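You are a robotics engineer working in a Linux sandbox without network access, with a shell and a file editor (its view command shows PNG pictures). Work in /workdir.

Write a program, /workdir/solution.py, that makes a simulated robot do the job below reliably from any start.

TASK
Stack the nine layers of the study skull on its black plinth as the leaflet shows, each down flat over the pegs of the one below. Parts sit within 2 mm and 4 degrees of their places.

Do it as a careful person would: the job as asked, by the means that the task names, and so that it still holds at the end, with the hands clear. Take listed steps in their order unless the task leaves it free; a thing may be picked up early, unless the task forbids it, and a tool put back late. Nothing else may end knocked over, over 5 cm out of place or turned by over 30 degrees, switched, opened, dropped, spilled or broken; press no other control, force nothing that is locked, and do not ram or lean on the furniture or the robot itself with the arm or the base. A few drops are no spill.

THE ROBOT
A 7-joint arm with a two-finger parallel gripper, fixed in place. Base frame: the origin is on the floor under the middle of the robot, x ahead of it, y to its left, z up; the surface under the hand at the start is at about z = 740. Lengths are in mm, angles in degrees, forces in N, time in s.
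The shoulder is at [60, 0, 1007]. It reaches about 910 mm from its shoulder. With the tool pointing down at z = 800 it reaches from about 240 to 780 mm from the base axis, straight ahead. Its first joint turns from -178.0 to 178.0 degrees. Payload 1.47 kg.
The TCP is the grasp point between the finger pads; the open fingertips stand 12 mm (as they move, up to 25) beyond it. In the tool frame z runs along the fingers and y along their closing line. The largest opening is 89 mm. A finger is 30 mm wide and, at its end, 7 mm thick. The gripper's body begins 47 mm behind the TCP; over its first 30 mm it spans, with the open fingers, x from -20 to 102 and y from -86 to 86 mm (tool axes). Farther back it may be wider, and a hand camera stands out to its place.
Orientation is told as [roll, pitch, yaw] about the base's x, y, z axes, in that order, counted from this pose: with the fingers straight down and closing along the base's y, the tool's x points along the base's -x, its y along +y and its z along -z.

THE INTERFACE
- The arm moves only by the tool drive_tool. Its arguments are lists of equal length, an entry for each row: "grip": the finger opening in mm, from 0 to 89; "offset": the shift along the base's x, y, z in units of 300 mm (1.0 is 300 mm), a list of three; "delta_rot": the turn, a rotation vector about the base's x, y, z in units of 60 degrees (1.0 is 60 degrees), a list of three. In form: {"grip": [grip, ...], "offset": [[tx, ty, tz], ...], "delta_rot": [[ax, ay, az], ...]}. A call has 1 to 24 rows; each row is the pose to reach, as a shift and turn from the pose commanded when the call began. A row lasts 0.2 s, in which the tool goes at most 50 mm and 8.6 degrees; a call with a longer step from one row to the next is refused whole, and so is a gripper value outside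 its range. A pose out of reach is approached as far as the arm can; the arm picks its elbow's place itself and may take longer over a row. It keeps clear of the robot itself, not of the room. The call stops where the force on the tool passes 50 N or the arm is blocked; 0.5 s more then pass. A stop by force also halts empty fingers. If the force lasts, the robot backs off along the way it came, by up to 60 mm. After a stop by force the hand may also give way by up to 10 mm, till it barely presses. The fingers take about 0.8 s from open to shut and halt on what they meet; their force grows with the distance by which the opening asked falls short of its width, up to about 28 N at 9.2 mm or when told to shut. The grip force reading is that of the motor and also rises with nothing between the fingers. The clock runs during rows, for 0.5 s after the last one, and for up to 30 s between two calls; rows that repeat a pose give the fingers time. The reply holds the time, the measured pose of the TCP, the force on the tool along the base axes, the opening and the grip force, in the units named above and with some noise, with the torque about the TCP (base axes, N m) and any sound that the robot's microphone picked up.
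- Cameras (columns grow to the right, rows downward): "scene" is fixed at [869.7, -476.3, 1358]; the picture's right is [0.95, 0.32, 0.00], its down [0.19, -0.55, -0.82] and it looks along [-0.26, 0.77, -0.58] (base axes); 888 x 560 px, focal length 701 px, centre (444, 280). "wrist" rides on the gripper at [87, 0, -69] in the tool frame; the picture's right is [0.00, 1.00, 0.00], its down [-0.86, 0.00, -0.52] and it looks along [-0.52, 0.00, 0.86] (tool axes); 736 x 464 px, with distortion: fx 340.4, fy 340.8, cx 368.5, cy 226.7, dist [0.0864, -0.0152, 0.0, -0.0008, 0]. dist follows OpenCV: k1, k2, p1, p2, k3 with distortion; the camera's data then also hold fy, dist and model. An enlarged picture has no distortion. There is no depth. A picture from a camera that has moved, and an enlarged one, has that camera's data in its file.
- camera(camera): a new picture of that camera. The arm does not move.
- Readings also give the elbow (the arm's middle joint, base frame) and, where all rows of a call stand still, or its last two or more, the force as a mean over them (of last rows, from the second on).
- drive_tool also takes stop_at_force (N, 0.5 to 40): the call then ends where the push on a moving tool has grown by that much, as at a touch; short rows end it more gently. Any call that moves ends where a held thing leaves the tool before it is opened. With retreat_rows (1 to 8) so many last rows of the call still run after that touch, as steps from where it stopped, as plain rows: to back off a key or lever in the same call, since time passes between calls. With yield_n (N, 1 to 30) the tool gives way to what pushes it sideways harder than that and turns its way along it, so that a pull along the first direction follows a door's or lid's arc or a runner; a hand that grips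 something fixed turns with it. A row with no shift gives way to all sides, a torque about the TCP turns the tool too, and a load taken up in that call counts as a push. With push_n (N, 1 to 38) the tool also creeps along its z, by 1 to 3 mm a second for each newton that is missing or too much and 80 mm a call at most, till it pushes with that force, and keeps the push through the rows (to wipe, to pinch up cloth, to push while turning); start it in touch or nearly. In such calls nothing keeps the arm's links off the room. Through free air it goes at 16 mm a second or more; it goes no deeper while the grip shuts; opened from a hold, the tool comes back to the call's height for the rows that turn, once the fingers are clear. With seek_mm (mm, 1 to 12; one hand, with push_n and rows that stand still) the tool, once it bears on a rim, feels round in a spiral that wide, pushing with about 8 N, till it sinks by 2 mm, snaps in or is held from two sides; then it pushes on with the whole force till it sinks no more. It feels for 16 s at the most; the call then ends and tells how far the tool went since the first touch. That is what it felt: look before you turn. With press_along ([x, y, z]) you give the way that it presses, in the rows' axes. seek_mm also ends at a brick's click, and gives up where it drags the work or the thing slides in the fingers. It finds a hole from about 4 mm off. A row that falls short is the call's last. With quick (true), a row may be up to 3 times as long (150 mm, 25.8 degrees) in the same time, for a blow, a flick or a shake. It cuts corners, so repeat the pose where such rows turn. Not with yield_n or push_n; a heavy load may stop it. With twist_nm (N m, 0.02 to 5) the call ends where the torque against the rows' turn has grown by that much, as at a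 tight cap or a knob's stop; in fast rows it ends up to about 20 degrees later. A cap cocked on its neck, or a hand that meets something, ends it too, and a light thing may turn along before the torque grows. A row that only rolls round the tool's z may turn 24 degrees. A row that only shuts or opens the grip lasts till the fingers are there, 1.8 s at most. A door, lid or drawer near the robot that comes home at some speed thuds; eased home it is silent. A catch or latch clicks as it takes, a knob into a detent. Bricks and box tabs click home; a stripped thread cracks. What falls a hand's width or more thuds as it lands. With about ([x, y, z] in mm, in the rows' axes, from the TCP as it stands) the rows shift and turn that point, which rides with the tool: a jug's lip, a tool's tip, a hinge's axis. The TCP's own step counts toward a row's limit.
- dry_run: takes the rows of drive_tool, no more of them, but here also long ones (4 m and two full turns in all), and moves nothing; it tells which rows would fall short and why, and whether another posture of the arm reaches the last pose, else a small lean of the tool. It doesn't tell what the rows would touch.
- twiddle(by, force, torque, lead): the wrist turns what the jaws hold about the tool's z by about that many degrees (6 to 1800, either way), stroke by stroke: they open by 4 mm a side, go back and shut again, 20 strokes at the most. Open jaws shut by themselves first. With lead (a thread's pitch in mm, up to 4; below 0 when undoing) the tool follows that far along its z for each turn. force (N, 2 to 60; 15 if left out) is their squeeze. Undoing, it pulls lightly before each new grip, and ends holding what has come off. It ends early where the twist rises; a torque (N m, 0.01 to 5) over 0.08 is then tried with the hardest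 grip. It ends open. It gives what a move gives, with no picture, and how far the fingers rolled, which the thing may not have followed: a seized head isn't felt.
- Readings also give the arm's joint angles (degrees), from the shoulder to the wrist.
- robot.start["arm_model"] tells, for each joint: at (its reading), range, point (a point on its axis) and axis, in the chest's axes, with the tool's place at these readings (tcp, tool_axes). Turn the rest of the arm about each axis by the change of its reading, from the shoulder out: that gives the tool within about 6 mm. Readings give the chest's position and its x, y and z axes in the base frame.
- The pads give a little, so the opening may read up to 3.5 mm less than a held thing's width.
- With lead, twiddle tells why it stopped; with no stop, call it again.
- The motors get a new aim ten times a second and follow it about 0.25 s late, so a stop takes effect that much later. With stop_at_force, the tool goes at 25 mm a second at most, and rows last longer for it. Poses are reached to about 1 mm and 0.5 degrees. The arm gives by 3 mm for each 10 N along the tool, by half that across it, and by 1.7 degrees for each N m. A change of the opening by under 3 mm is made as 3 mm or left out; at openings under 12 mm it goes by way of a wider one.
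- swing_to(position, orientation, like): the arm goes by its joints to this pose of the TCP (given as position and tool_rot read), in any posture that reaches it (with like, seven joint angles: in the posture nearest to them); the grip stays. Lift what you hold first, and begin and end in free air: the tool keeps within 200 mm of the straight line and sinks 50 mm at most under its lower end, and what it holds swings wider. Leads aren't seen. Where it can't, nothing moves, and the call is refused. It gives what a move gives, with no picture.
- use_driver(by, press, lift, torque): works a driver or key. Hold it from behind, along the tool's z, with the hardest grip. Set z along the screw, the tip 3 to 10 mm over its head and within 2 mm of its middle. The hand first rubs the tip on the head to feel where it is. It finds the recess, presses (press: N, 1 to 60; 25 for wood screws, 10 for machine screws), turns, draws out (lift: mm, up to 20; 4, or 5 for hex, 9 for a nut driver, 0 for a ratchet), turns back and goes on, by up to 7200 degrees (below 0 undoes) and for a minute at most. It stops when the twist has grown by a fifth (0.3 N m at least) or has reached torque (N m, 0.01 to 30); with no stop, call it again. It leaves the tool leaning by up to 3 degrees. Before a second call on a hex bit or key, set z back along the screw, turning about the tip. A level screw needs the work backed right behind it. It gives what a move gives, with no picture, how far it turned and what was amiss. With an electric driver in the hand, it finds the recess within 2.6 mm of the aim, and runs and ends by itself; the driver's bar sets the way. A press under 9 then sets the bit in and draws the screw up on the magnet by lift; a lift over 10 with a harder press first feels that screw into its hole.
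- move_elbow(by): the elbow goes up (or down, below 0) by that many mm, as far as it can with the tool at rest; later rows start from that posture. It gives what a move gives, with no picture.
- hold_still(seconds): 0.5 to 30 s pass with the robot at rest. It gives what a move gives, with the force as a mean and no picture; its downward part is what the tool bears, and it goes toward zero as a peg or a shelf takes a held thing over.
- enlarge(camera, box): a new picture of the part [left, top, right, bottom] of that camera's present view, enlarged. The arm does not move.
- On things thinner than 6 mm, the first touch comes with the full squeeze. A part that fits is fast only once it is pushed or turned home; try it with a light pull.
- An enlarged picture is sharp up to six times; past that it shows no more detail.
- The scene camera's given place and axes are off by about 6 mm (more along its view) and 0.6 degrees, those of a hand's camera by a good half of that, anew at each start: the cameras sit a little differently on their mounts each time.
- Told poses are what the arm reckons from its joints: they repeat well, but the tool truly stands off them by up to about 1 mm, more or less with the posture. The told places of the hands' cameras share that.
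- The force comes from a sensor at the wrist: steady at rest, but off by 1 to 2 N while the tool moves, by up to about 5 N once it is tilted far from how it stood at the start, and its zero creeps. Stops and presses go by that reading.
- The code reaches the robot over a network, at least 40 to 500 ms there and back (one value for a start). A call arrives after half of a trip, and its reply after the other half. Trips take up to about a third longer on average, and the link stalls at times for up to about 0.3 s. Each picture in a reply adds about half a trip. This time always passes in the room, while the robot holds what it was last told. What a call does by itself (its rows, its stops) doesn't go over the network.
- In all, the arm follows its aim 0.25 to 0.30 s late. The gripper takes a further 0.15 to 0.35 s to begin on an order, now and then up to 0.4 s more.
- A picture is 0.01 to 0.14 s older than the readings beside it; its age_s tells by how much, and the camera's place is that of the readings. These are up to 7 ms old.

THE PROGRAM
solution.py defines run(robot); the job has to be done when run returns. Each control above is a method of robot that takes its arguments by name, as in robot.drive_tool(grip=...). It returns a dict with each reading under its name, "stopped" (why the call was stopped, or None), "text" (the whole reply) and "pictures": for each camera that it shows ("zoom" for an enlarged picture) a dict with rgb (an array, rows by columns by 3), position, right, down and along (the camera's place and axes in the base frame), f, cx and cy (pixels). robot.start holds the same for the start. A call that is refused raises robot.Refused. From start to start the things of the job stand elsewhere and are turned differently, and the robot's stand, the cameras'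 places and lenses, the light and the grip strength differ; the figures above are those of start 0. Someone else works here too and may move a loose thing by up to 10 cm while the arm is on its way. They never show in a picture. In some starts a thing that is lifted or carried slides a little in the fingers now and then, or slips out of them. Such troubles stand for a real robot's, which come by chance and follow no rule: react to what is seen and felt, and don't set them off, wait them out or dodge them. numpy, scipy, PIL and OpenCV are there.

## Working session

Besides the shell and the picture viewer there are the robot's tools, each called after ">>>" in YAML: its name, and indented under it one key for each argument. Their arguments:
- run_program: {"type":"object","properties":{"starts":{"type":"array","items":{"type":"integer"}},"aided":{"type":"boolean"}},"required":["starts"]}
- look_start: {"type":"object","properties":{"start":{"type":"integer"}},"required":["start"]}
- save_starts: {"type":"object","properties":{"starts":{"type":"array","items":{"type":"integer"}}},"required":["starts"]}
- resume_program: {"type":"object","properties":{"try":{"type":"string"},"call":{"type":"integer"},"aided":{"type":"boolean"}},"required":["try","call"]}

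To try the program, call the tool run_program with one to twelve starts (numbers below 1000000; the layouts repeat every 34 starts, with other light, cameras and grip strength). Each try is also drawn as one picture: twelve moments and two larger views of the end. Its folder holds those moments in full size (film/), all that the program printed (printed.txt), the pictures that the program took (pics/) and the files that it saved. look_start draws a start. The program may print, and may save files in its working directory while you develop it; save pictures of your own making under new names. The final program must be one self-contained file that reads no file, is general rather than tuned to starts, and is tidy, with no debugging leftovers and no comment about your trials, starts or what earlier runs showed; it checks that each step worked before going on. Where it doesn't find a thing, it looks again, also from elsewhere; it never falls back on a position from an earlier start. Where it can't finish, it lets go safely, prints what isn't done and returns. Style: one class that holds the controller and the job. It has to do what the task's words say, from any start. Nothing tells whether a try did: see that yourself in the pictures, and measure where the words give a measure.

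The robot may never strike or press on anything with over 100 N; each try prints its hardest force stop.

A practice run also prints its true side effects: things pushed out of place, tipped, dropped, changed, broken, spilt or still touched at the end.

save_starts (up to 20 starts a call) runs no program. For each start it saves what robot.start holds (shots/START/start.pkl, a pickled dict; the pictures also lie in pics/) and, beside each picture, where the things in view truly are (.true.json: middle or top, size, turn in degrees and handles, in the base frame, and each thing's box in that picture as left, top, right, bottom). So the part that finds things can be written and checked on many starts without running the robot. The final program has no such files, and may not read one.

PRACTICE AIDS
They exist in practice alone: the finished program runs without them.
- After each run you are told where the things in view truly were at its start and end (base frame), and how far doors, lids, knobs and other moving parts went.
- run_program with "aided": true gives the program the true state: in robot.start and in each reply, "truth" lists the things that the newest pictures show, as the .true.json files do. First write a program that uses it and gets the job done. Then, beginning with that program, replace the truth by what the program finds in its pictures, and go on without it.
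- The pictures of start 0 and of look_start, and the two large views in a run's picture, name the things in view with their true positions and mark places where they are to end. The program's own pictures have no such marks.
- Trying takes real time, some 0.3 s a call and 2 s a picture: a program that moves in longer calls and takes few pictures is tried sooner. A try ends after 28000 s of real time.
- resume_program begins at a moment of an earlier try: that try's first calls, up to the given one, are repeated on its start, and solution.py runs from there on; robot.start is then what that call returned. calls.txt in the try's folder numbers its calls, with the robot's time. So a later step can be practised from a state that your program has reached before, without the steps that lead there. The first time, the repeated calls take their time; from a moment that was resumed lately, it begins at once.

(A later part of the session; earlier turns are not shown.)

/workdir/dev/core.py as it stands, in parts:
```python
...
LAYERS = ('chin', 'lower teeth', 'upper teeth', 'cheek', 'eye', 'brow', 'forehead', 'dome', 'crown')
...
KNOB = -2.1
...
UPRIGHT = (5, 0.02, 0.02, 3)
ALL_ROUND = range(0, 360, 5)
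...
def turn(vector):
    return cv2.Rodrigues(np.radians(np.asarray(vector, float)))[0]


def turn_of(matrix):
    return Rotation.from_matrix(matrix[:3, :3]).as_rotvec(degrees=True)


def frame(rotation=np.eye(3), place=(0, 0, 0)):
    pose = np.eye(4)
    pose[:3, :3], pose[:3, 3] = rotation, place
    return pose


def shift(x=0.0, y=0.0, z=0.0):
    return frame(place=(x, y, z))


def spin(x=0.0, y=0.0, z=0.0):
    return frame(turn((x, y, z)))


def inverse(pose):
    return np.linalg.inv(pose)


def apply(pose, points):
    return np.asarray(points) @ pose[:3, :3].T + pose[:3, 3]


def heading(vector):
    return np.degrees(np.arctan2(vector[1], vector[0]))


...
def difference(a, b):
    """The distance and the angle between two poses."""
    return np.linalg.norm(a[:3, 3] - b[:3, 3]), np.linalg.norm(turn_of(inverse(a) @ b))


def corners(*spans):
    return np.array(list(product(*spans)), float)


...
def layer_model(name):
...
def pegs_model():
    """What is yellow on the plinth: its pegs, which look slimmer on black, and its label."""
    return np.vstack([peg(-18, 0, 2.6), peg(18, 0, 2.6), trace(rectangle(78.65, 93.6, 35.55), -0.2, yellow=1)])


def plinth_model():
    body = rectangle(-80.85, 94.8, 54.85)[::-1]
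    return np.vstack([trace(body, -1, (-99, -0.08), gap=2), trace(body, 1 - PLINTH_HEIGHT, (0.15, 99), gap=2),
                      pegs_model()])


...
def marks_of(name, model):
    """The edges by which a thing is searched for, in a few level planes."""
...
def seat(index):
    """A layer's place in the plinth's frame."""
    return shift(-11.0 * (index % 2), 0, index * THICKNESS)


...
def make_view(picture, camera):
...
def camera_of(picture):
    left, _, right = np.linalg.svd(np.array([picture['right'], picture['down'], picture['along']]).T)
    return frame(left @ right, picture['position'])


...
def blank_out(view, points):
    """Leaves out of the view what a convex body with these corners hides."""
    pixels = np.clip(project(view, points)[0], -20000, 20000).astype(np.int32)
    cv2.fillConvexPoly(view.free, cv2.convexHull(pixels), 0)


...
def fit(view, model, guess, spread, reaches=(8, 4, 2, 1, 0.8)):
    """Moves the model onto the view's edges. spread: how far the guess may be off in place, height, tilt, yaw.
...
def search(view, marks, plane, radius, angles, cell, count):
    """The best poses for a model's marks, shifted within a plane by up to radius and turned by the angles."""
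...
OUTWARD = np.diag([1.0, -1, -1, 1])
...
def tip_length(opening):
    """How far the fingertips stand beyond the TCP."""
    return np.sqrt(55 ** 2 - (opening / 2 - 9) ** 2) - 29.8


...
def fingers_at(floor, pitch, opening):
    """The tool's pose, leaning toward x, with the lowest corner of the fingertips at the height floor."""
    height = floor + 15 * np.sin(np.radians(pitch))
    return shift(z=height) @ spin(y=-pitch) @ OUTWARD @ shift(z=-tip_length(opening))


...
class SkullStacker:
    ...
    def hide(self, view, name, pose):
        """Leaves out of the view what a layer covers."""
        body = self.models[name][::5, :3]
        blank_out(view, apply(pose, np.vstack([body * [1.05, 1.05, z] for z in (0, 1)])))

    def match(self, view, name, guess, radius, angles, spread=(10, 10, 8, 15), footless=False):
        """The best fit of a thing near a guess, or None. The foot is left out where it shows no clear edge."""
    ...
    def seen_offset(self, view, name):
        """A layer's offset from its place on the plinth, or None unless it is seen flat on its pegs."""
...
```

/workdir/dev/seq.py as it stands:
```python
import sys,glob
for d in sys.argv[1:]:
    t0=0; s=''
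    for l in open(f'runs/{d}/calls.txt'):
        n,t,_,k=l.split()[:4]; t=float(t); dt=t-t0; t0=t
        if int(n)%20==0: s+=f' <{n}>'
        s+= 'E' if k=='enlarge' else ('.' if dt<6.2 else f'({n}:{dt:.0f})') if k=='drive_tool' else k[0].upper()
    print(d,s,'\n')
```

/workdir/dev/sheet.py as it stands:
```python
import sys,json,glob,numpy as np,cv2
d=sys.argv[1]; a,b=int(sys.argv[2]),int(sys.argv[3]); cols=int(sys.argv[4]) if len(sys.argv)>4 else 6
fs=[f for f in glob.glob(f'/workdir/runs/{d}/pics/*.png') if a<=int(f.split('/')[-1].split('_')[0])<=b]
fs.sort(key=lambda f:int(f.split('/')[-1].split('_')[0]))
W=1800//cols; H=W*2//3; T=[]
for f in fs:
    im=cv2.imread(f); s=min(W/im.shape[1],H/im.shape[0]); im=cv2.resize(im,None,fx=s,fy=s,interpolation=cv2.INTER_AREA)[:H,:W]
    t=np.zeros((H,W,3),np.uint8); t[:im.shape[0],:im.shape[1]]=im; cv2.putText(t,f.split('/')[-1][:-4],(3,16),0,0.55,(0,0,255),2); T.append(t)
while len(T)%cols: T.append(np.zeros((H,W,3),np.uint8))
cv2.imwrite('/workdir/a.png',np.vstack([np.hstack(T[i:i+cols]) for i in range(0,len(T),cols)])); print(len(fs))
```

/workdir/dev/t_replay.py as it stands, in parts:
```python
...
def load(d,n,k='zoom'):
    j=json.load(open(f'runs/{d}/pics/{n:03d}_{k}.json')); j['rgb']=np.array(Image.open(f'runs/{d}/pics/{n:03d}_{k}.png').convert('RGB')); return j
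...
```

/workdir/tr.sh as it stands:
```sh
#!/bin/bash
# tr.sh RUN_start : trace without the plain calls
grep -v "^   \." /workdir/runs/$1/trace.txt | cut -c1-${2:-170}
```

View /workdir/a.png

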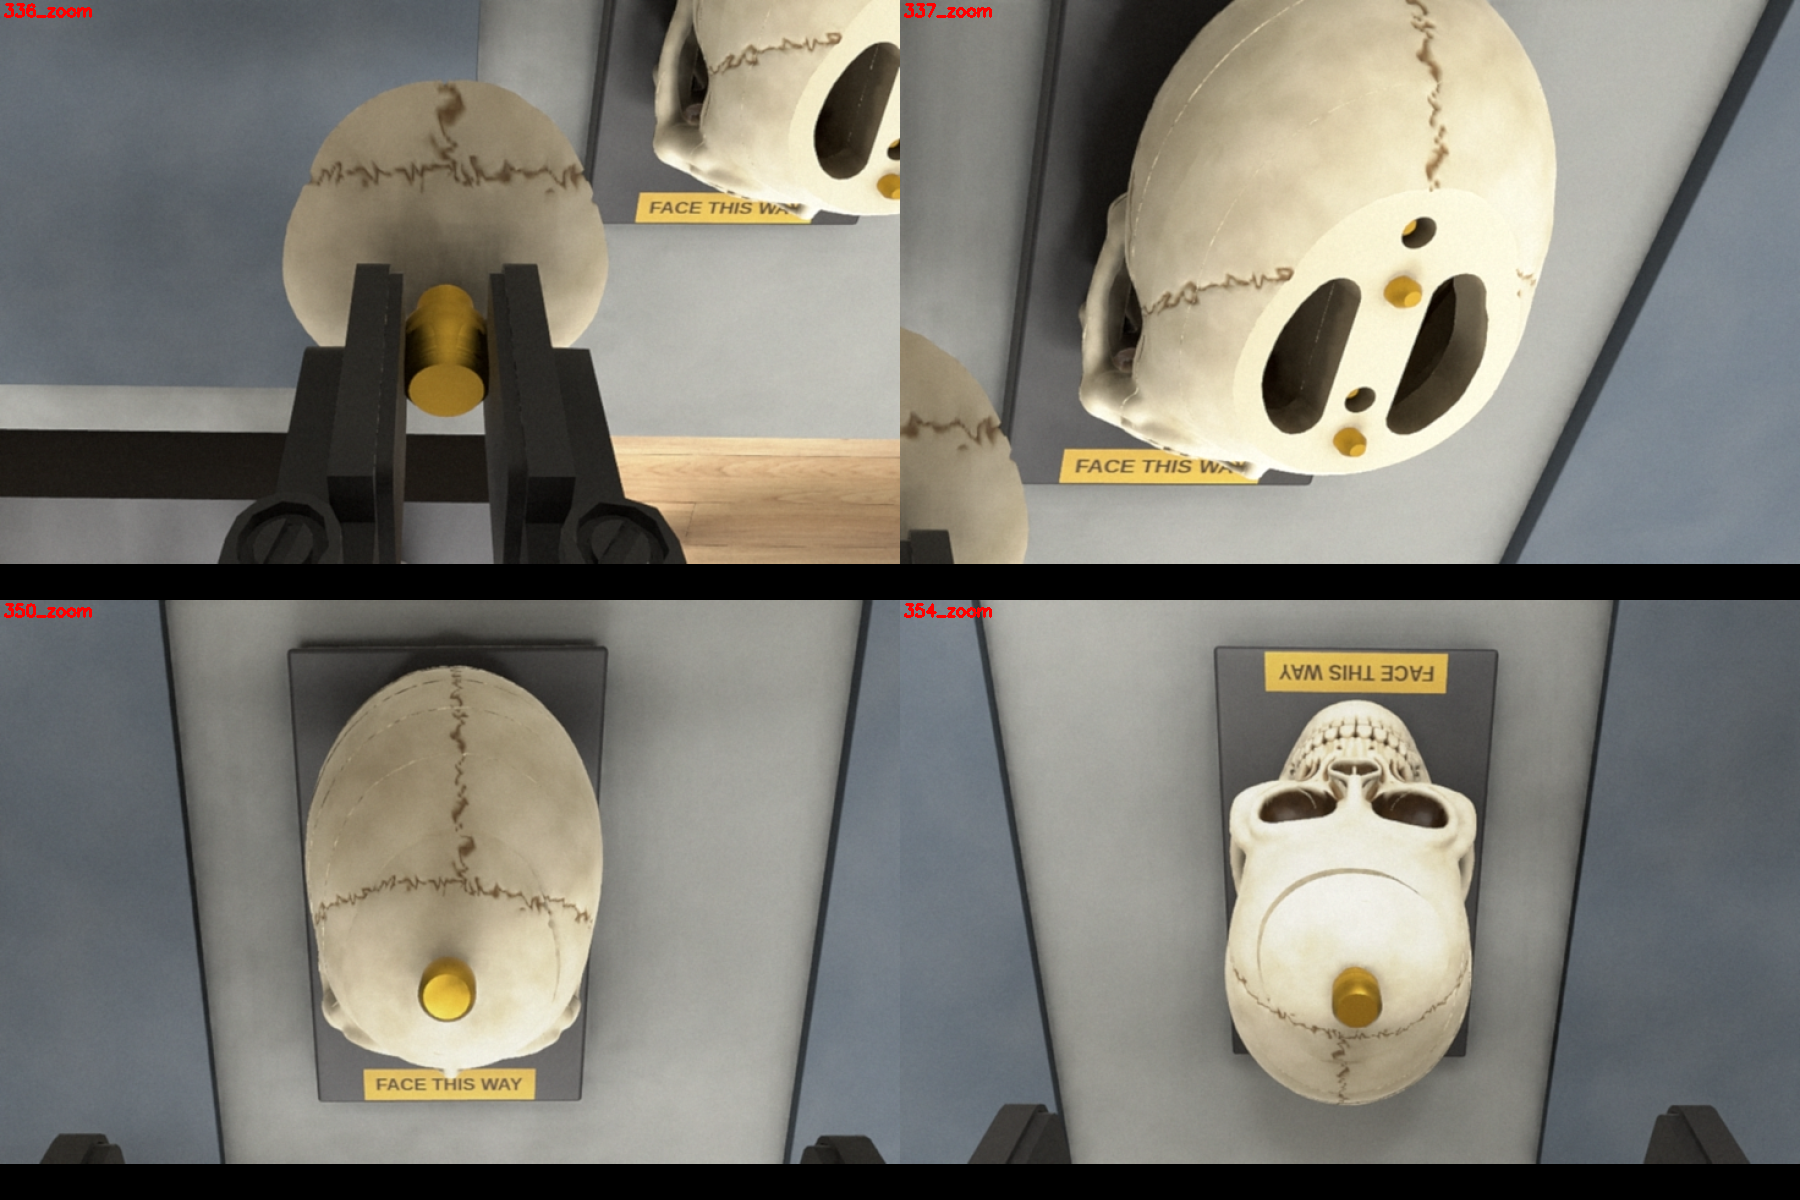

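>>> run_program:
  starts: [283]
  aided: true

```text
start 283: the program ran to its end; ended at 715 s after 341 calls; force stops 0; side effects: none; picture: runs/057_start283/film.png
truly, at the start (base frame, mm): skull plinth middle [446.0, -168.0, 751.0], turned -89.0 degrees; chin layer middle [365.0, -377.0, 757.0], turned -88.0 degrees; lower teeth layer middle [581.0, 5.0, 757.0], turned 89.0 degrees; upper teeth layer middle [542.0, -511.0, 757.0], turned -49.0 degrees; cheek layer middle [541.0, -373.0, 757.0], turned -88.0 degrees; eye layer middle [369.0, -19.0, 757.0], turned 43.0 degrees; brow layer middle [334.0, -492.0, 757.0], turned 85.0 degrees; forehead layer middle [550.0, 193.0, 754.0], turned -115.0 degrees; dome layer middle [308.0, 109.0, 756.0], turned -90.0 degrees; crown layer middle [359.0, 210.0, 754.0], turned -135.0 degrees; skull board middle [430.0, 50.0, 744.0], turned -90.0 degrees; skull leaflet middle [794.0, -199.0, 873.0], turned -93.0 degrees
truly, at the end (base frame, mm): skull plinth middle [446.0, -169.0, 751.0], turned -89.0 degrees; chin layer middle [444.0, -169.0, 765.0], turned -89.0 degrees; lower teeth layer middle [452.0, -169.0, 776.0], turned -89.0 degrees; upper teeth layer middle [457.0, -169.0, 787.0], turned -89.0 degrees; cheek layer middle [461.0, -169.0, 799.0], turned -89.0 degrees; eye layer middle [464.0, -169.0, 810.0], turned -90.0 degrees; brow layer middle [463.0, -169.0, 821.0], turned -90.0 degrees; forehead layer middle [466.0, -169.0, 832.0], turned -89.0 degrees; dome layer middle [463.0, -169.0, 842.0], turned -89.0 degrees; crown layer middle [457.0, -169.0, 860.0], turned -89.0 degrees; skull board middle [430.0, 50.0, 744.0], turned -90.0 degrees; layer board middle [454.0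, -434.0, 744.0], turned -88.0 degrees; skull leaflet middle [794.0, -199.0, 873.0], turned -93.0 degrees
Trouble: the cheek layer has slipped out of the fingers.
Trouble: the brow layer has slipped out of the fingers.
Trouble: the brow layer has slipped out of the fingers.
Trouble: the crown layer has slipped out of the fingers.
All nine layers are stacked.
END err [(0.4,0,0),(0.4,0,0),(0.3,0,0),(1.0,0,0),(1.1,0,-1),(1.2,0,-1),(1.4,0,0),(0.9,0,0),(0.2,0,0)]
real 799 calls 341 clock 714.8 offsets [[-0.8,0.2],'N',[-0.4,0.2],[0.1,-0.1],[0.3,0.6],[-0.1,0.3],[0.4,0.4],[-0.2,0.2],[0.3,0.6],[0.9,0.2],'N',[0.2,-0.1],(-0.2,-0.0),(0.8,0.6),[0.3,0.3]]
```

```bash
cd /workdir && ./tr.sh 057_start283 | grep MOUNT; ./tr.sh 057_start283 | tail -50; cat runs/056_start283/pics/336_zoom.json; ls dev | tr '\n' ' '
```

```text
MOUNT [1.94, -1.59, 0.0][0.06, -0.08, 0.23]
MOUNT [1.94, -1.59, -1.14][0.06, -0.08, 0.23]
   e [0.26, 0.15, -0.28][-0.09, -0.3, -0.22]
CIRCLE from [-0.74 -0.85] ends [0.26 0.15] F [-0.3, 0.7, -0.6]
   e [0.17, -0.29, 0.49][0.02, -0.04, -0.2]
 nudged by [-0.98, -0.17, 0.3][0.29, 0.4, -0.22]
   e [-0.22, 0.38, 0.1][-0.2, -0.0, 0.1]
 M 94 match_on_pegs dome sup 0.98 sc 0.98 vs guess [0.78, 0.75, -0.0][0.0, 0.0, 0.14] z 834.40 tilt 0.00
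 M 95 seen_offset dome sup 0.97 sc 0.97 vs guess [1.0, 0.8, -0.61][0.22, -0.06, 0.15] z 833.79 tilt 0.23
 M 96 seen_offset plinth sup 0.86 sc 0.59 vs guess [-0.15, 0.16, -0.0][0.0, -0.0, 0.1] z 756.00 tilt 0.00
 SEATED dome True [0.15, -0.14, 0.0][-0.0, 0.0, -0.1]
   e [-0.24, 0.16, -0.5][-0.0, 0.1, 0.02]
PICK crown
   e [-0.57, 0.22, 0.62][-0.2, 0.14, -0.34]
 M 98 sight crown sup 1.00 sc 1.00 vs guess [3.33, -2.09, 0.23][1.38, 0.22, 0.42] z 739.61 tilt 0.34
 HOLD x -2.1 pitch 0 open 28 cost 0.0 firm True direct True r/roll [365. -20.]
   e [0.29, -0.66, -0.18][0.0, 0.1, 0.14]
   e [-0.36, 0.02, 0.72][0.0, 0.1, 0.14]
 feel_down left 0.72 xy [-0.36  0.02]
TROUBLE
   e [-0.18, 0.4, 0.4][0.0, 0.0, 0.0]
LOCATE crown
   e [-0.51, -0.01, -0.2][0.1, 0.03, -0.2]
   e [0.32, -0.16, 0.0][0.08, 0.06, -0.07]
 M 99 locate crown sup 0.96 sc 0.96 vs guess [-1.91, -2.39, -4.94][-0.89, -0.11, 136.41] z 739.06 tilt 0.70
 M 100 locate crown sup 0.96 sc 0.96 vs guess [-1.9, -2.39, -16.9][-0.94, -0.1, 136.48] z 739.10 tilt 0.73
 located [354.26, 210.07, 739.06][-0.89, -0.11, 136.41]
PICK crown
   e [0.02, -0.18, 0.26][-0.09, 0.11, -0.11]
 M 101 sight crown sup 0.99 sc 0.99 vs guess [1.25, -0.68, 0.29][0.59, -0.73, -0.35] z 739.34 tilt 0.28
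 HOLD x -2.1 pitch 0 open 28 cost 0.0 firm True direct True r/roll [363. -79.]
   e [-0.4, 0.34, 0.1][-0.12, -0.05, 0.04]
   e [-0.03, 0.36, -0.2][-0.05, 0.02, -0.06]
 feel_down left -0.2 xy [-0.03  0.36]
   e [0.21, -0.17, 0.66][-0.03, 0.01, -0.03]
 M 102 measure_held crown sup 0.91 sc 0.68 vs guess [0.03, 0.65, 0.39][-0.1, 0.09, 0.06] z 905.82 tilt 0.26
 M 103 sight_top dome sup 0.97 sc 0.97 vs guess [0.98, 0.71, 0.76][0.06, -0.05, 0.28] z 835.16 tilt 0.08
   e [0.58, -0.06, -0.55][-0.15, 0.13, -0.08]
 feel_down left 6.95 xy [ 0.08 -0.46]
   e [0.52, -0.03, 0.1][-0.05, 0.13, 0.33]
CIRCLE from [-0.08 -0.33] ends [ 0.52 -0.03] F [-0.5, 0.2, -0.5]
   e [-0.41, 0.29, -0.34][-0.03, 0.07, 0.18]
   e [-0.42, -0.39, 0.34][0.2, -0.2, -0.1]
 M 104 match_on_pegs crown sup 1.00 sc 1.00 vs guess [0.47, -0.11, -0.0][0.0, -0.0, 0.0] z 845.60 tilt 0.00
 M 105 seen_offset plinth sup 0.87 sc 0.62 vs guess [0.21, 0.05, 0.0][0.0, -0.0, 0.07] z 756.00 tilt 0.00
 ENDVIEW [-0.21, -0.04, -0.0][-0.0, 0.0, -0.07] [-23. 431. 977.   4.  -9.  24.]
   e [-0.32, 0.01, 0.14][0.16, 0.2, -0.0]
 M 106 match_on_pegs crown sup 1.00 sc 1.00 vs guess [0.18, -0.93, -0.0][0.0, 0.0, 0.01] z 845.60 tilt 0.00
 M 107 seen_offset plinth sup 0.97 sc 0.65 vs guess [-0.82, -0.6, -0.0][0.0, -0.0, 0.08] z 756.00 tilt 0.00
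 ENDVIEW [0.82, 0.6, 0.0][-0.0, 0.0, -0.08] [ -24.  422.  976.   -4.    9. -155.]
 SEATED crown True [0.31, 0.28, -0.0][-0.0, 0.0, -0.07]
   e [0.46, 0.01, 0.1][0.12, 0.15, -0.0]
{"position": [537.9, -53.1, 1017.3], "right": [0.0139, -0.9999, 0.0012], "down": [-0.853, -0.0112, 0.5219], "along": [-0.5218, -0.0083, -0.853], "f": 647.8, "cx": 352.2, "cy": 143.3, "age_s": 0.035}base.py bias.py build.py calib0.pkl calib0.py calib1.py chk.py collect.py collect2.py core.py crownT.pkl crownfr.py export.py knob.py leaflets.pkl lean.py lines.pkl mkf.sh ortho.py outlines.py outlines_v3.py pegs.py plinth.py rel.py seq.py sheet.py show_lines.py shw.py sub.py t1.py t_aim.py t_audit.py t_bias.py t_bias2.py t_bias3.py t_const.py t_desc.py t_draw.py t_f.py t_flip.py t_flip2.py t_free.py t_hand.py t_hang.py t_knob.py t_leaf.py t_leaf2.py t_lean.py t_off.py t_parts.py t_pl.py t_pl2.py t_plan.py t_play.py t_pls.py t_r2.py t_replay.py t_search.py t_slips.py t_state.py t_surv.py t_surv2.py t_tr.py vis.py wrap.py x_fault.py x_find.py x_hand.py x_hang.py x_rel.py x_res.py x_rim.py x_spiral.py x_tip.py x_touch.py 
```

```bash
cd /workdir && cat > dev/t_283.py <<'E'
import sys,json; sys.path.insert(0,'/workdir/dev')
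from core import *
from PIL import Image
def pstr(T): return str(np.round(T[:3,3],2).tolist())+str(np.round(turn_of(T),2).tolist())
D='/workdir/runs/056_start283/pics/'
def pic(n,kind='zoom'):
    p=json.load(open(f'{D}{n:03d}_{kind}.json')); p['rgb']=np.array(Image.open(f'{D}{n:03d}_{kind}.png').convert('RGB')); return p
import pickle
R=pickle.load(open('/workdir/runs/057_start283/rec.pkl','rb'))
r=[x for x in R if x.get('who')=='measure_held'][-1]
mount=frame(turn([0.06,-0.08,0.23]),[1.94,-1.59,-1.14])
cam=inverse(mount)@inverse(r['tool'])@r['camera']
class S(SkullStacker):
    def __init__(s):
        s.models={name: layer_model(name) for name in LAYERS}; s.models.update(plinth=plinth_model(), pegs=pegs_model()); s.held=None
s=S()
def view(n,width):
    p=pic(n); tool=camera_of(p)@inverse(cam); v=make_view(p,tool@mount@cam); tip=tip_length(width)
    for side in (-1, 1):
        pad = side * width / 2
        for spans in (((-17, 17), (pad - side, pad + 8 * side), (tip + 2, tip - 41)),((-10, 10), (pad, pad + 15 * side), (tip - 7, tip - 41)),((-17, 17), (pad + 3 * side, pad + 32 * side), (tip - 37, -60))):
            blank_out(v, apply(tool, corners(*spans)))
    return v,tool
if __name__=='__main__':
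    v,t=view(329,28); f=s.match(v,'crown',shift(356,213,740)@spin(z=135),50,ALL_ROUND); print('loose',pstr(f.pose),f.support,f.score, 'tool',pstr(t@OUTWARD))
    hold=inverse(shift(KNOB)@spin(z=180)@fingers_at(17.5,0,14))
    v,t=view(336,12); s.held=1; f=s.match(v,'crown',t@hold,20,range(-20,21,4),(5,5,8,8)); print('held',pstr(inverse(t@hold)@f.pose),f.support,f.score,'tool',pstr(t@OUTWARD))
    held=f.pose
    v,t=view(337,12); s.hide(v,'crown',held); P=shift(453,-169,756)@spin(z=-179)
    f=s.match(v,'dome',P@seat(7),30,range(-20,21,4),(10,3,.2,10),footless=True); print('dome side',pstr(inverse(P@seat(7))@f.pose),f.support,f.score)
    s.held=None
    v,t=view(326,89); f=s.match(v,'dome',P@seat(7),10,[0],UPRIGHT,footless=True); print('dome end',pstr(inverse(P@seat(7))@f.pose),f.support,f.score)
    for n in (350,354):
        v,t=view(n,89); s.pegs=P@seat(8); s.stacked=8; s.lost=set(); o=s.seen_offset(v,'crown'); print(n,pstr(o))
E
python3 dev/t_283.py
```

```text
loose [355.54, 212.7, 739.29][0.25, 0.14, 135.01] 0.9914163090128756 0.9705882352941176 tool [357.29, 206.1, 823.9][1.35, -0.71, -44.46]
held [0.2, 0.87, 0.29][0.27, 0.13, -0.36] 0.9020979020979021 0.6898395721925134 tool [451.95, -54.27, 948.15][-0.02, 0.3, 0.75]
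dome side [1.87, 1.1, 0.56][0.07, -0.05, -0.36] 0.9730769230769231 0.9730769230769231
dome end [1.61, 1.1, -0.0][0.0, 0.0, -0.5] 0.966542750929368 0.966542750929368
350 [0.86, -0.79, -0.0][-0.0, 0.0, 0.62]
354 [-0.74, -0.2, 0.0][-0.0, 0.0, 0.64]
```

```bash
cd /workdir && grep -h ENDVIEW runs/05[4-7]*/trace.txt | cut -c1-30 | paste - - ; cat > dev/t_slide.py <<'E'
import sys,glob,pickle; sys.path.insert(0,'/workdir/dev')
from core import *
def pstr(T): return str(np.round(T[:3,3],1).tolist())+str(np.round(turn_of(T),1).tolist())
n1=n2=0
for f in sorted(glob.glob('/workdir/runs/0[2-5]*/rec.pkl')):
    try: R=pickle.load(open(f,'rb'))
    except Exception: continue
    prev=None
    for r in R:
        if r.get('who')=='measure_held' and r['found'] is not None:
            second=prev is not None and prev.get('who') in('sight_top','measure_stack')
            n2+=second; n1+=not second
            d=inverse(r['guess'])@r['found']; a,b=difference(r['guess'],r['found'])
            if (second and (a>1.2 or b>1.5)) or (not second and (a>2.5 or b>3)):
                T=inverse(r['tool'])@r['found']@inverse(r['guess'])@r['tool']
                print(f.split('/')[-2],r['name'][:6],'2nd' if second else '1st',pstr(d),'in tool',pstr(T))
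        prev=r
print(n1,n2)
E
python3 dev/t_slide.py > /tmp/sl.txt; grep 2nd /tmp/sl.txt; grep -c 1st /tmp/sl.txt; grep "crown" /tmp/sl.txt;  tail -1 /tmp/sl.txt
```

```text
 ENDVIEW [-0.06, 0.03, -0.0][-	 ENDVIEW [1.83, 0.06, -0.0][0.
 ENDVIEW [-0.44, 0.13, -0.0][0	 ENDVIEW [1.24, 0.22, -0.0][0.
 ENDVIEW [0.15, -0.12, -0.0][0	 ENDVIEW [-0.23, -0.13, -0.0][
 ENDVIEW [-0.18, -0.4, -0.0][-	 ENDVIEW [0.96, -0.06, -0.0][-
 ENDVIEW [0.19, 0.39, -0.0][0.	 ENDVIEW [0.42, 0.0, 0.0][-0.0
 ENDVIEW [-0.63, -0.52, -0.0][	 ENDVIEW [-1.08, 0.68, -0.0][-
 ENDVIEW [0.32, -0.7, -0.0][-0	 ENDVIEW [0.02, 0.46, -0.0][-0
 ENDVIEW [-0.8, -0.88, 0.0][0.	 ENDVIEW [-1.4, -0.47, -0.0][0
 ENDVIEW [-0.16, -0.24, 0.0][0	 ENDVIEW [-0.8, 0.16, -0.0][0.
 ENDVIEW [-0.21, -0.04, -0.0][	 ENDVIEW [0.82, 0.6, 0.0][-0.0
027_start107 cheek 2nd [0.6, -0.4, -4.2][-0.2, -0.3, -0.2] in tool [0.4, 0.4, 4.1][-0.2, 0.3, 0.2]
027_start108 lower  2nd [-1.1, 0.4, -0.7][-0.1, 1.6, 1.1] in tool [0.2, 0.2, 0.3][0.1, 1.6, -1.1]
027_start109 dome 2nd [0.4, -0.2, -2.8][0.3, -1.4, 0.0] in tool [0.3, -0.4, 2.6][-0.3, -1.4, -0.0]
029_start216 lower  2nd [-0.8, 0.3, -2.0][-0.4, 3.9, 0.2] in tool [-1.3, 0.4, 0.9][0.4, 3.9, -0.2]
033_start228 forehe 2nd [0.5, 0.2, -2.2][0.5, -4.1, -0.1] in tool [0.9, -0.0, 3.1][-0.5, -4.1, -0.1]
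033_start232 chin 2nd [-1.1, -0.0, -1.3][0.9, 4.3, -0.1] in tool [-0.5, -0.4, 3.0][-0.9, 4.3, 0.1]
033_start232 brow 2nd [-0.1, -0.0, -3.7][0.1, -0.1, 0.1] in tool [0.1, -0.1, 3.7][-0.1, -0.1, -0.1]
033_start235 lower  2nd [-0.6, -0.0, -1.6][0.0, 4.0, -0.1] in tool [1.7, -0.0, 0.8][-0.0, -4.0, 0.1]
033_start236 eye 2nd [-0.1, 0.1, -3.3][0.1, 0.8, 0.0] in tool [-0.3, 0.1, 3.1][-0.1, 0.8, -0.0]
051_start236 upper  2nd [-0.4, -0.1, -3.3][-0.0, 4.5, -0.0] in tool [-1.9, -0.1, 2.3][-0.0, 4.5, 0.0]
054_start226 cheek 2nd [-0.4, -0.4, -1.4][0.0, 3.0, -0.1] in tool [1.1, 0.4, 1.3][0.0, -3.0, 0.1]
054_start232 lower  2nd [-0.9, -0.3, -1.2][-0.5, 4.8, -0.1] in tool [-2.0, 0.0, -0.1][0.5, 4.8, 0.2]
055_start253 crown 2nd [-1.3, 0.1, 0.2][-0.4, 3.5, 5.2] in tool [1.3, -0.2, -0.2][-0.1, -3.5, -5.3]
057_start283 lower  2nd [-0.6, -0.0, -0.7][-0.2, 2.9, -0.1] in tool [-1.1, 0.1, -0.1][0.2, 2.9, 0.1]
15
051_start226 crown 1st [0.3, 0.1, -0.2][0.3, -0.5, 4.5] in tool [-0.0, 0.4, 0.2][0.3, 0.5, -4.5]
055_start232 crown 1st [0.1, 0.4, -0.7][0.2, -0.2, 4.7] in tool [0.1, 0.0, 0.7][-0.0, 0.3, -4.7]
055_start253 crown 1st [-0.0, 0.2, 0.1][0.4, 0.2, -5.1] in tool [0.1, -0.1, -0.1][0.4, -0.2, 5.1]
055_start253 crown 2nd [-1.3, 0.1, 0.2][-0.4, 3.5, 5.2] in tool [1.3, -0.2, -0.2][-0.1, -3.5, -5.3]
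055_start257 crown 1st [0.5, 0.5, -3.3][0.2, -1.2, -0.4] in tool [0.2, 0.5, 3.4][0.4, -1.2, 0.4]
558 491
```

```bash
cd /workdir && cat > dev/t_cyaw.py <<'E'
import sys,glob,pickle; sys.path.insert(0,'/workdir/dev')
from core import *
wrap=lambda a:(a+180)%360-180
for f in sorted(glob.glob('/workdir/runs/0[2-5]*/rec.pkl')):
    try: R=pickle.load(open(f,'rb'))
    except Exception: continue
    out=[]
    for r in R:
        if r.get('who')=='measure_held' and r['name']=='crown' and r['found'] is not None and 'crown' in r['truth']:
            t=r['truth']['crown']; y=t['yaw']-90
            out.append((round(wrap(heading(r['guess'][:3,0])-y),1),round(wrap(heading(r['found'][:3,0])-y),1)))
    if out: print(f.split('/')[-2],str(out).replace('np.float64',''))
E
python3 dev/t_cyaw.py | paste - - ; ./tr.sh 055_start253 | grep -v "^   e" | tail -32
```

```text
022_start9 [((-0.7), (-0.9))]	025_start17 [((0.3), (-0.4))]
025_start18 [((-1.4), (-1.3))]	025_start20 [((-0.7), (-1.1))]
025_start23 [((-0.9), (-0.9))]	025_start25 [((-0.1), (-0.2))]
025_start28 [((-0.3), (-0.5))]	025_start31 [((-0.7), (-0.7))]
025_start38 [((-0.5), (-0.8))]	025_start45 [((-0.9), (-1.5))]
025_start50 [((-0.8), (-0.7))]	027_start100 [((-0.4), (-0.9))]
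027_start101 [((-0.8), (-1.1))]	027_start102 [((-0.1), (0.2))]
027_start103 [((-0.9), (-2.1))]	027_start104 [((-0.5), (-1.0))]
027_start105 [((-0.5), (0.6))]	027_start106 [((0.2), (0.7))]
027_start107 [((-0.6), (-0.6))]	027_start108 [((-0.9), (-1.0))]
027_start109 [((-0.6), (-0.7))]	027_start110 [((-0.0), (-0.1))]
027_start111 [((-0.8), (-0.8))]	029_start216 [((-0.2), (-0.3))]
033_start226 [((-1.5), (-1.7))]	033_start227 [((-0.7), (-0.7))]
033_start228 [((-0.6), (-0.7))]	033_start229 [((-0.8), (-1.0))]
033_start230 [((-0.7), (-0.8))]	033_start231 [((-1.3), (-1.3))]
033_start232 [((-1.0), (-1.0))]	033_start233 [((-0.9), (-0.7))]
033_start234 [((-1.1), (-1.6))]	033_start235 [((-1.2), (-1.1))]
033_start237 [((-1.2), (-1.2))]	036_start250 [((-0.5), (-0.7))]
036_start254 [((-0.6), (-0.6))]	043_start264 [((-0.8), (-0.9))]
043_start267 [((-0.9), (-0.9))]	043_start271 [((-1.3), (-1.4))]
051_start226 [((-6.0), (-1.5))]	051_start236 [((-1.4), (-1.4))]
051_start254 [((-0.9), (-0.7))]	051_start264 [((-0.7), (-0.8))]
051_start267 [((-3.2), (-1.1))]	051_start271 [((-1.0), (-1.0))]
054_start226 [((0.4), (0.2))]	054_start232 [((-0.1), (-0.7))]
054_start235 [((-0.0), (-0.3))]	054_start250 [((0.1), (0.0))]
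054_start254 [((-0.3), (0.2))]	054_start263 [((0.6), (-0.2))]
054_start264 [((-0.4), (-0.4))]	054_start267 [((-0.2), (-0.2))]
055_start232 [((-4.6), (0.1))]	055_start243 [((-0.3), (-0.2))]
055_start253 [((0.6), (-4.5)), ((-4.6), (0.7))]	055_start257 [((-0.1), (-0.5))]
055_start259 [((-0.2), (-0.2))]	055_start267 [((0.1), (0.3))]
057_start283 [((0.5), (0.5))]	
PICK dome
 M 79 sight dome sup 1.00 sc 0.77 vs guess [-1.07, 7.01, 7.2][-0.23, -1.18, 0.18] z 748.06 tilt 0.11
 HOLD x 12.418925439074783 pitch 16 open 18 cost 19.7 firm True direct True r/roll [497.  83.]
 feel_down left 0.62 xy [-0.2   0.02]
 M 80 measure_held dome sup 0.97 sc 0.59 vs guess [0.13, 0.16, -0.04][0.03, -0.23, 0.07] z 894.50 tilt 0.47
 M 81 sight_top forehead sup 0.96 sc 0.96 vs guess [0.52, 0.1, -0.33][0.08, -0.06, -0.34] z 822.87 tilt 0.10
 M 82 measure_held dome sup 0.87 sc 0.53 vs guess [-0.14, 0.27, -0.01][0.06, 0.03, -0.06] z 845.02 tilt 0.20
 feel_down left 7.79 xy [0.18 0.15]
CIRCLE from [0.58 0.62] ends [ 0.38 -0.58] F [0.0, 0.4, 0.3]
 M 83 match_on_pegs dome sup 0.98 sc 0.98 vs guess [0.89, 0.93, 0.0][0.0, -0.0, 0.19] z 834.40 tilt 0.00
 M 84 seen_offset dome sup 0.98 sc 0.98 vs guess [1.02, 0.94, 0.15][0.07, -0.33, 0.18] z 834.55 tilt 0.34
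 M 85 seen_offset plinth sup 0.97 sc 0.61 vs guess [-0.63, 0.11, 0.0][0.0, -0.0, -0.07] z 756.00 tilt 0.00
 SEATED dome True [0.63, -0.12, -0.0][-0.0, 0.0, 0.07]
PICK crown
 M 87 sight crown sup 0.94 sc 0.82 vs guess [-4.72, -2.18, 6.27][0.56, -1.51, 0.42] z 747.33 tilt 0.30
 HOLD x -2.1 pitch 0 open 28 cost 0.0 firm True direct True r/roll [522. -14.]
 feel_down left -0.49 xy [0.1  0.33]
 M 88 measure_held crown sup 1.00 sc 0.65 vs guess [-0.04, 0.22, 0.06][0.39, 0.17, -5.1] z 905.79 tilt 0.33
 M 89 sight_top dome sup 0.98 sc 0.98 vs guess [1.48, 0.67, -0.27][0.01, -0.04, 0.08] z 834.13 tilt 0.04
 feel_down left 12.13 xy [0.58 0.38]
PRESS 0.7
 M 90 measure_held crown sup 1.00 sc 0.60 vs guess [-1.29, 0.07, 0.17][-0.39, 3.52, 5.24] z 904.27 tilt 3.51
 M 91 sight_top dome sup 0.98 sc 0.98 vs guess [-0.95, 0.66, -0.23][0.02, -0.03, 0.48] z 834.17 tilt 0.04
 feel_down left 7.83 xy [ 0.19 -0.18]
CIRCLE from [0.73 0.16] ends [ 0.23 -0.94] F [-0.2, 0.4, 0.2]
 M 92 match_on_pegs crown sup 1.00 sc 1.00 vs guess [0.43, 0.29, -0.0][0.0, 0.0, -0.0] z 845.60 tilt 0.00
 M 93 seen_offset plinth sup 0.97 sc 0.65 vs guess [0.19, 0.4, 0.0][0.0, -0.0, -0.24] z 756.00 tilt 0.00
 ENDVIEW [-0.18, -0.4, -0.0][-0.0, 0.0, 0.24] [ 40. 550. 975.   1. -10.   4.]
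 M 94 match_on_pegs crown sup 1.00 sc 1.00 vs guess [0.13, -0.79, -0.0][-0.0, -0.0, 0.01] z 845.60 tilt 0.00
 M 95 seen_offset plinth sup 0.86 sc 0.61 vs guess [-0.96, 0.07, 0.0][0.0, -0.0, -0.21] z 756.00 tilt 0.00
 ENDVIEW [0.96, -0.06, -0.0][-0.0, 0.0, 0.21] [  40.  540.  976.   -1.   10. -155.]
 SEATED crown True [0.39, -0.23, -0.0][-0.0, 0.0, 0.22]
```

```bash
cd /workdir && cat > dev/t_cy2.py <<'E'
from t_283 import *
def rview(r):
    p=dict(rgb=cv2.imdecode(r['pic'],1),f=r['f'],cx=r['centre'][0],cy=r['centre'][1]); v=make_view(p,r['camera']); v.free=cv2.imdecode(r['free'],0); return v
M=s.models['crown']
def rms(v,f):
    miss=(apply(inverse(v.camera)@f.pose,f.points)*f.planes).sum(1)+.15*f.size; m=f.points[:,2]<1; return np.sqrt((miss[m]**2).mean())
if __name__=='__main__':
    hold=inverse(shift(KNOB)@spin(z=180)@fingers_at(17.5,0,14))
    v,t=view(336,12); cases=[(v,t@hold)]
    r=pickle.load(open('/workdir/runs/055_start253/rec.pkl','rb'))[88]; cases.append((rview(r),r['guess']))
    for v,g in cases:
        print([pstr(inverse(g)@p) for p in search(v,marks_of('crown',M),g,20,range(-20,21,4),1.5,2)])
        for a in range(-20,21,4):
            f=fit(v,M,g@spin(z=a),(5,5,8,8)); print(a,pstr(inverse(g)@f.pose),round(f.support,2),round(f.score,2),round(rms(v,f),3))
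E
cd dev && python3 t_cy2.py
```

```text
['[-0.0, 1.5, 0.0][0.0, -0.0, -0.0]', '[-12.0, 4.5, 0.0][-0.0, -0.0, -8.0]']
-20 [0.19, 0.86, 0.3][0.28, 0.13, -0.42] 0.9 0.69 0.053
-16 [0.2, 0.86, 0.29][0.29, 0.12, -0.43] 0.9 0.68 0.056
-12 [0.2, 0.86, 0.29][0.28, 0.12, -0.41] 0.9 0.68 0.056
-8 [0.2, 0.86, 0.29][0.28, 0.13, -0.39] 0.9 0.68 0.056
-4 [0.2, 0.87, 0.29][0.27, 0.13, -0.38] 0.9 0.69 0.056
0 [0.2, 0.87, 0.29][0.27, 0.13, -0.36] 0.9 0.69 0.056
4 [0.2, 0.87, 0.3][0.24, 0.13, -0.34] 0.91 0.69 0.059
8 [0.2, 0.87, 0.3][0.23, 0.13, -0.32] 0.91 0.69 0.059
12 [0.19, 0.88, 0.3][0.2, 0.13, -0.29] 0.91 0.69 0.061
16 [0.18, 0.88, 0.31][0.17, 0.14, -0.27] 0.92 0.7 0.064
20 [0.19, 0.91, 0.32][-0.03, 0.09, 0.07] 0.86 0.65 0.085
['[-0.0, 0.0, 0.0][0.0, -0.0, -12.0]', '[12.0, 1.5, 0.0][0.0, -0.0, 20.0]']
-20 [-0.07, 0.09, -0.13][1.32, -0.63, -13.43] 0.87 0.56 0.152
-16 [-0.11, 0.16, -0.06][0.8, -0.01, -9.47] 0.94 0.62 0.152
-12 [-0.04, 0.22, 0.06][0.39, 0.17, -5.1] 1.0 0.65 0.117
-8 [0.01, 0.27, 0.1][0.17, 0.25, -1.87] 1.0 0.64 0.071
-4 [-0.02, 0.3, 0.04][0.08, 0.14, -0.37] 1.0 0.64 0.042
0 [-0.01, 0.31, 0.02][0.05, 0.07, 0.05] 1.0 0.64 0.041
4 [-0.01, 0.32, 0.02][-0.0, 0.09, 0.45] 1.0 0.64 0.043
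8 [0.04, 0.35, 0.05][-0.09, 0.0, 1.91] 1.0 0.65 0.073
12 [0.08, 0.42, 0.01][-0.26, -0.23, 4.84] 0.98 0.64 0.11
16 [0.18, 0.47, -0.04][-0.42, -0.67, 7.56] 0.97 0.63 0.139
20 [0.32, 0.63, -0.21][-0.62, -1.56, 12.9] 0.85 0.59 0.15
```

```bash
cd /workdir && python3 dev/seq.py 056_start283 2>&1 | head -30; awk '{printf "%s:%s%s ", $1,$2,($4=="enlarge"?"E":($4=="swing_to"?"S":""))}' runs/056_start283/calls.txt | cut -c1-2600; cat dev/x_res.py; python3 dev/sheet.py 056_start283 49 182 6
```

```text
056_start283 ....S..E.E.E(13:7)E(15:8)E(17:8).E <20>(20:7).E.E.E.E..E.E..E.E. <40>....EE.E..........E. <60>E............E...... <80>EE.E........E.E..... <100>EE.E........E.E..... <120>....E.E.....EE.E.... <140>.....E..E......EE.E. <160>........E..E......EE <180>.E.........E..E..... <200>EE.E...........E.... <220>.EE.E.........E.E... <240>.....S.E.E........S. <260>E.E.....EE.E........ <280>.E..E......EE....... <300>....E..E. 

1:1.2 2:6.3 3:11.4 4:13.6 5:15.5S 6:20.6 7:23.0 8:23.1E 9:26.9 10:27.0E 11:29.8 12:29.9E 13:36.7 14:36.8E 15:44.5 16:44.6E 17:52.3 18:53.8 19:53.9E 20:61.0 21:63.5 22:63.8E 23:69.8 24:69.9E 25:72.9 26:73.1E 27:77.5 28:77.6E 29:82.9 30:85.7 31:85.8E 32:90.3 33:90.4E 34:95.7 35:97.3 36:97.4E 37:101.4 38:101.6E 39:103.2 40:106.8 41:108.3 42:110.1 43:112.8 44:112.9E 45:113.2E 46:115.3 47:115.5E 48:117.0 49:119.6 50:124.7 51:125.9 52:129.8 53:131.9 54:134.3 55:136.2 56:138.1 57:140.4 58:140.5E 59:144.4 60:144.5E 61:146.1 62:149.8 63:151.0 64:152.9 65:157.3 66:160.8 67:162.1 68:164.4 69:165.8 70:167.7 71:172.8 72:176.7 73:176.8E 74:178.4 75:182.1 76:183.5 77:185.4 78:190.5 79:192.5 80:192.7E 81:192.9E 82:195.1 83:195.2E 84:196.8 85:200.0 86:204.5 87:206.1 88:208.3 89:209.8 90:211.6 91:213.9 92:214.0E 93:219.3 94:219.4E 95:221.0 96:224.7 97:226.2 98:228.0 99:231.7 100:231.8E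 101:232.1E 102:234.3 103:234.5E 104:236.0 105:239.2 106:244.3 107:245.9 108:248.1 109:249.4 110:251.2 111:253.5 112:253.6E 113:256.2 114:256.4E 115:257.9 116:261.6 117:263.1 118:268.1 119:269.9 120:272.2 121:273.6 122:275.5 123:277.8 124:277.9E 125:281.7 126:281.9E 127:283.4 128:287.1 129:288.6 130:290.6 131:293.4 132:293.6E 133:293.8E 134:296.0 135:296.1E 136:297.7 137:300.8 138:305.9 139:307.2 140:308.8 141:311.0 142:312.5 143:314.3 144:316.6 145:316.7E 146:322.4 147:324.2 148:324.3E 149:325.9 150:329.6 151:331.0 152:332.9 153:338.0 154:339.6 155:339.8E 156:340.0E 157:342.2 158:342.3E 159:343.9 160:347.3 161:352.3 162:354.2 163:355.7 164:357.9 165:359.2 166:361.0 167:363.3 168:363.4E 169:369.0 170:372.1 171:372.2E 172:373.8 173:377.5 174:378.9 175:380.8 176:385.9 177:388.7 178:388.9E 179:389.1E 180:391.3 181:391.4E 182:393.0 183:396.5 184:401.6 185:404.0 186:405.3 187:407.5 188:408.8 189:410.6 190:412.9 191:413.0E 192:418.8 193:420.0 194:420.1E 195:421.7 196:425.4 197:426.8 198:428.7 199:433.2 200:433.3E 201:433.6E 202:435.7 203:435.9E 204:437.5 205:440.8 206:442.4 207:444.2 208:447.8 209:451.6 210:452.8 211:455.1 212:456.4 213:458.0 214:460.5 215:460.6E 216:462.2 217:465.9 218:467.4 219:469.2 220:472.3 221:472.4E 222:472.7E 223:474.9 224:475.0E 225:476.6 226:479.8 227:484.9 228:487.9 229:489.2 230:491.4 231:492.7 232:495.0 233:497.2 234:497.3E 235:503.5 236:503.6E 237:505.2 238:508.8 239:510.1 240:511.9 241:513.2 242:514.7 243:516.6 244:520.0 245:521.8S 246:525.5 247:525.6E 248:529.3 249:529.4E 250:531.0 251:534.7 252:536.1 253:538.0 254:539.7 255:541.2 256:543.0 257:546.3 258:548.5S 259:552.1 260:552.2E 261:555.5 262:555.6E 263:557.2 264:560.9 265:562.1 266:564.0 267:567.0 268:567.2E 26

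def run(robot):
    st=pickle.load(open('/workdir/shots/9/start.pkl','rb'))
    class R:
        start={**st,**{k:v for k,v in robot.start.items() if k not in('pictures','arm_model')}}; Refused=robot.Refused
        def __getattr__(s,k): return getattr(robot,k)
    spy=Spy(R()); now=spy.start; spy.start=st; d=Dev(spy); spy.job=d; d.read(now); d.opening=0
    rec=pickle.load(open('/workdir/runs/021_start9/rec.pkl','rb'))
    d.mount_error=frame(turn(MOUNT[1]),MOUNT[0]); d.places['leaflet']=frame(turn(LEAF[1]),LEAF[0])
    d.places['plinth']=[r for r in rec if r['who']=='is_seated' and r['name']=='plinth'][-1]['found']
    d.stacked=6; d.places['forehead']=shift(446,-176,852); d.lost={'forehead'}
    for i in range(6): d.places[LAYERS[i]]=d.places['plinth']@seat(i)
    d.places['dome']=shift(358,59,748)@spin(z=180); d.places['crown']=shift(489,151,741)@spin(z=-158)
    d.spots=[d.polar(shift(x,y,748))[:2] for x,y in ((392,-411),(610,-69),(568,-411),(392,-59))]
    try: d.work()
    except Exception: traceback.print_exc()
    finally: pickle.dump(d.rec,open('rec.pkl','wb')); print(d.offs)
MOUNT=([6.7, -1.64, -2.29],[0.01, 0.59, -0.22])
LEAF=([702.7, -136.41, 760.32],[0.54, -60.1, 0.32])
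25
```

```bash
cd /workdir && cat > solution.py <<'E'
def show(r):
    print({k:r.get(k) for k in ('clock','position','tool_rot','force','wrist_torque','gripper_width','stopped')})
def run(robot):
    show(robot.start)
    r=robot.enlarge(camera='wrist',box=[218,100,518,400])
    t=r.get('truth')
    for x in (t['things'] if isinstance(t,dict) else t):
        if 'board' not in x['name']: print(x['name'],x['centre'],x.get('yaw'),x.get('tilt'),end='; ')
E
```

```text
(no output)
```

>>> resume_program:
  try: "056_start283"
  call: 293
  aided: true

```text
start 283: the program ran to its end; ended at 618 s after 1 calls; force stops 1, the hardest at 50 N; side effects: ls layer9 is still touched; picture: runs/058_start283/film.png
truly, at the start (base frame, mm): skull plinth middle [446.0, -168.0, 751.0], turned -89.0 degrees; chin layer middle [365.0, -377.0, 757.0], turned -88.0 degrees; lower teeth layer middle [581.0, 5.0, 757.0], turned 89.0 degrees; upper teeth layer middle [542.0, -511.0, 757.0], turned -49.0 degrees; cheek layer middle [541.0, -373.0, 757.0], turned -88.0 degrees; eye layer middle [369.0, -19.0, 757.0], turned 43.0 degrees; brow layer middle [334.0, -492.0, 757.0], turned 85.0 degrees; forehead layer middle [550.0, 193.0, 754.0], turned -115.0 degrees; dome layer middle [308.0, 109.0, 756.0], turned -90.0 degrees; crown layer middle [359.0, 210.0, 754.0], turned -135.0 degrees; skull board middle [430.0, 50.0, 744.0], turned -90.0 degrees; skull leaflet middle [794.0, -199.0, 873.0], turned -93.0 degrees
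truly, at the end (base frame, mm): skull plinth middle [446.0, -169.0, 751.0], turned -89.0 degrees; chin layer middle [444.0, -168.0, 765.0], turned -90.0 degrees; lower teeth layer middle [452.0, -169.0, 776.0], turned -90.0 degrees; upper teeth layer middle [456.0, -169.0, 787.0], turned -90.0 degrees; cheek layer middle [461.0, -169.0, 799.0], turned -89.0 degrees; eye layer middle [464.0, -169.0, 810.0], turned -89.0 degrees; brow layer middle [463.0, -169.0, 821.0], turned -89.0 degrees; forehead layer middle [466.0, -169.0, 832.0], turned -89.0 degrees; dome layer middle [463.0, -169.0, 842.0], turned -89.0 degrees; crown layer middle [456.0, -170.0, 872.0], turned -95.0 degrees; skull board middle [430.0, 50.0, 744.0], turned -90.0 degrees; layer board middle [454.0, -434.0, 744.0], turned -88.0 degrees; skull leaflet middle [794.0, -199.0, 873.0], turned -93.0 degrees
{'clock': 618.0, 'position': [453.8, -169.6, 899.5], 'tool_rot': [-0.5, 0.0, -179.2], 'force': [-0.3, 0.3, -1.0], 'wrist_torque': [-0.03, -0.06, 0.02], 'gripper_width': 14.0, 'stopped': None}
skull plinth [446.0, -169.0, 751.0] -89.0 0; chin layer [444.0, -168.0, 765.0] -90.0 0; lower teeth layer [452.0, -169.0, 776.0] -90.0 0; upper teeth layer [456.0, -169.0, 787.0] -90.0 0; cheek layer [461.0, -169.0, 799.0] -89.0 0; eye layer [464.0, -169.0, 810.0] -89.0 0; brow layer [463.0, -169.0, 821.0] -89.0 0; forehead layer [466.0, -169.0, 832.0] -89.0 0; dome layer [463.0, -169.0, 842.0] -89.0 0; crown layer [456.0, -170.0, 872.0] -95.0 1; skull leaflet [794.0, -199.0, 873.0] -93.0 0;
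```

>>> resume_program:
  try: "056_start283"
  call: 292
  aided: true

```text
start 283: the program ran to its end; ended at 616 s after 1 calls; force stops 1, the hardest at 50 N; side effects: ls layer9 is still touched; picture: runs/059_start283/film.png
truly, at the start (base frame, mm): skull plinth middle [446.0, -168.0, 751.0], turned -89.0 degrees; chin layer middle [365.0, -377.0, 757.0], turned -88.0 degrees; lower teeth layer middle [581.0, 5.0, 757.0], turned 89.0 degrees; upper teeth layer middle [542.0, -511.0, 757.0], turned -49.0 degrees; cheek layer middle [541.0, -373.0, 757.0], turned -88.0 degrees; eye layer middle [369.0, -19.0, 757.0], turned 43.0 degrees; brow layer middle [334.0, -492.0, 757.0], turned 85.0 degrees; forehead layer middle [550.0, 193.0, 754.0], turned -115.0 degrees; dome layer middle [308.0, 109.0, 756.0], turned -90.0 degrees; crown layer middle [359.0, 210.0, 754.0], turned -135.0 degrees; skull board middle [430.0, 50.0, 744.0], turned -90.0 degrees; skull leaflet middle [794.0, -199.0, 873.0], turned -93.0 degrees
truly, at the end (base frame, mm): skull plinth middle [446.0, -169.0, 751.0], turned -89.0 degrees; chin layer middle [444.0, -168.0, 765.0], turned -90.0 degrees; lower teeth layer middle [452.0, -169.0, 776.0], turned -90.0 degrees; upper teeth layer middle [456.0, -169.0, 787.0], turned -90.0 degrees; cheek layer middle [461.0, -169.0, 799.0], turned -89.0 degrees; eye layer middle [464.0, -169.0, 810.0], turned -89.0 degrees; brow layer middle [463.0, -169.0, 821.0], turned -89.0 degrees; forehead layer middle [466.0, -169.0, 832.0], turned -89.0 degrees; dome layer middle [463.0, -169.0, 842.0], turned -89.0 degrees; crown layer middle [454.0, -55.0, 921.0], turned -90.0 degrees; skull board middle [430.0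, 50.0, 744.0], turned -90.0 degrees; skull leaflet middle [794.0, -199.0, 873.0], turned -93.0 degrees; layer board middle [454.0, -434.0, 744.0], turned -88.0 degrees
{'clock': 615.9, 'position': [451.9, -54.5, 948.3], 'tool_rot': [0.0, -0.3, -179.2], 'force': [0.0, 0.1, -1.4], 'wrist_torque': [0.0, -0.01, 0.01], 'gripper_width': 14.0, 'stopped': None}
skull plinth [446.0, -169.0, 751.0] -89.0 0; chin layer [444.0, -168.0, 765.0] -90.0 0; lower teeth layer [452.0, -169.0, 776.0] -90.0 0; upper teeth layer [456.0, -169.0, 787.0] -90.0 0; cheek layer [461.0, -169.0, 799.0] -89.0 0; eye layer [464.0, -169.0, 810.0] -89.0 0; brow layer [463.0, -169.0, 821.0] -89.0 0; forehead layer [466.0, -169.0, 832.0] -89.0 0; dome layer [463.0, -169.0, 842.0] -89.0 0; crown layer [454.0, -55.0, 921.0] -90.0 0; skull leaflet [794.0, -199.0, 873.0] -93.0 0;
```

```bash
cd /workdir && cp final_v4.py solution.py; ls runs/058_start283/pics runs/059_start283/pics | tail -20; python3 - <<'E'
import cv2,glob,numpy as np
a=[cv2.imread(sorted(glob.glob(f'/workdir/runs/{d}_start283/pics/*zoom.png'))[-1]) for d in ('059','058')]
cv2.imwrite('/workdir/a.png',cv2.resize(np.hstack(a),None,fx=1.4,fy=1.4)); print(a[0].shape)
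E
```

```text
runs/058_start283/pics:
341_zoom.json
341_zoom.png

runs/059_start283/pics:
338_zoom.json
338_zoom.png
340_zoom.json
340_zoom.png
(461, 736, 3)
```

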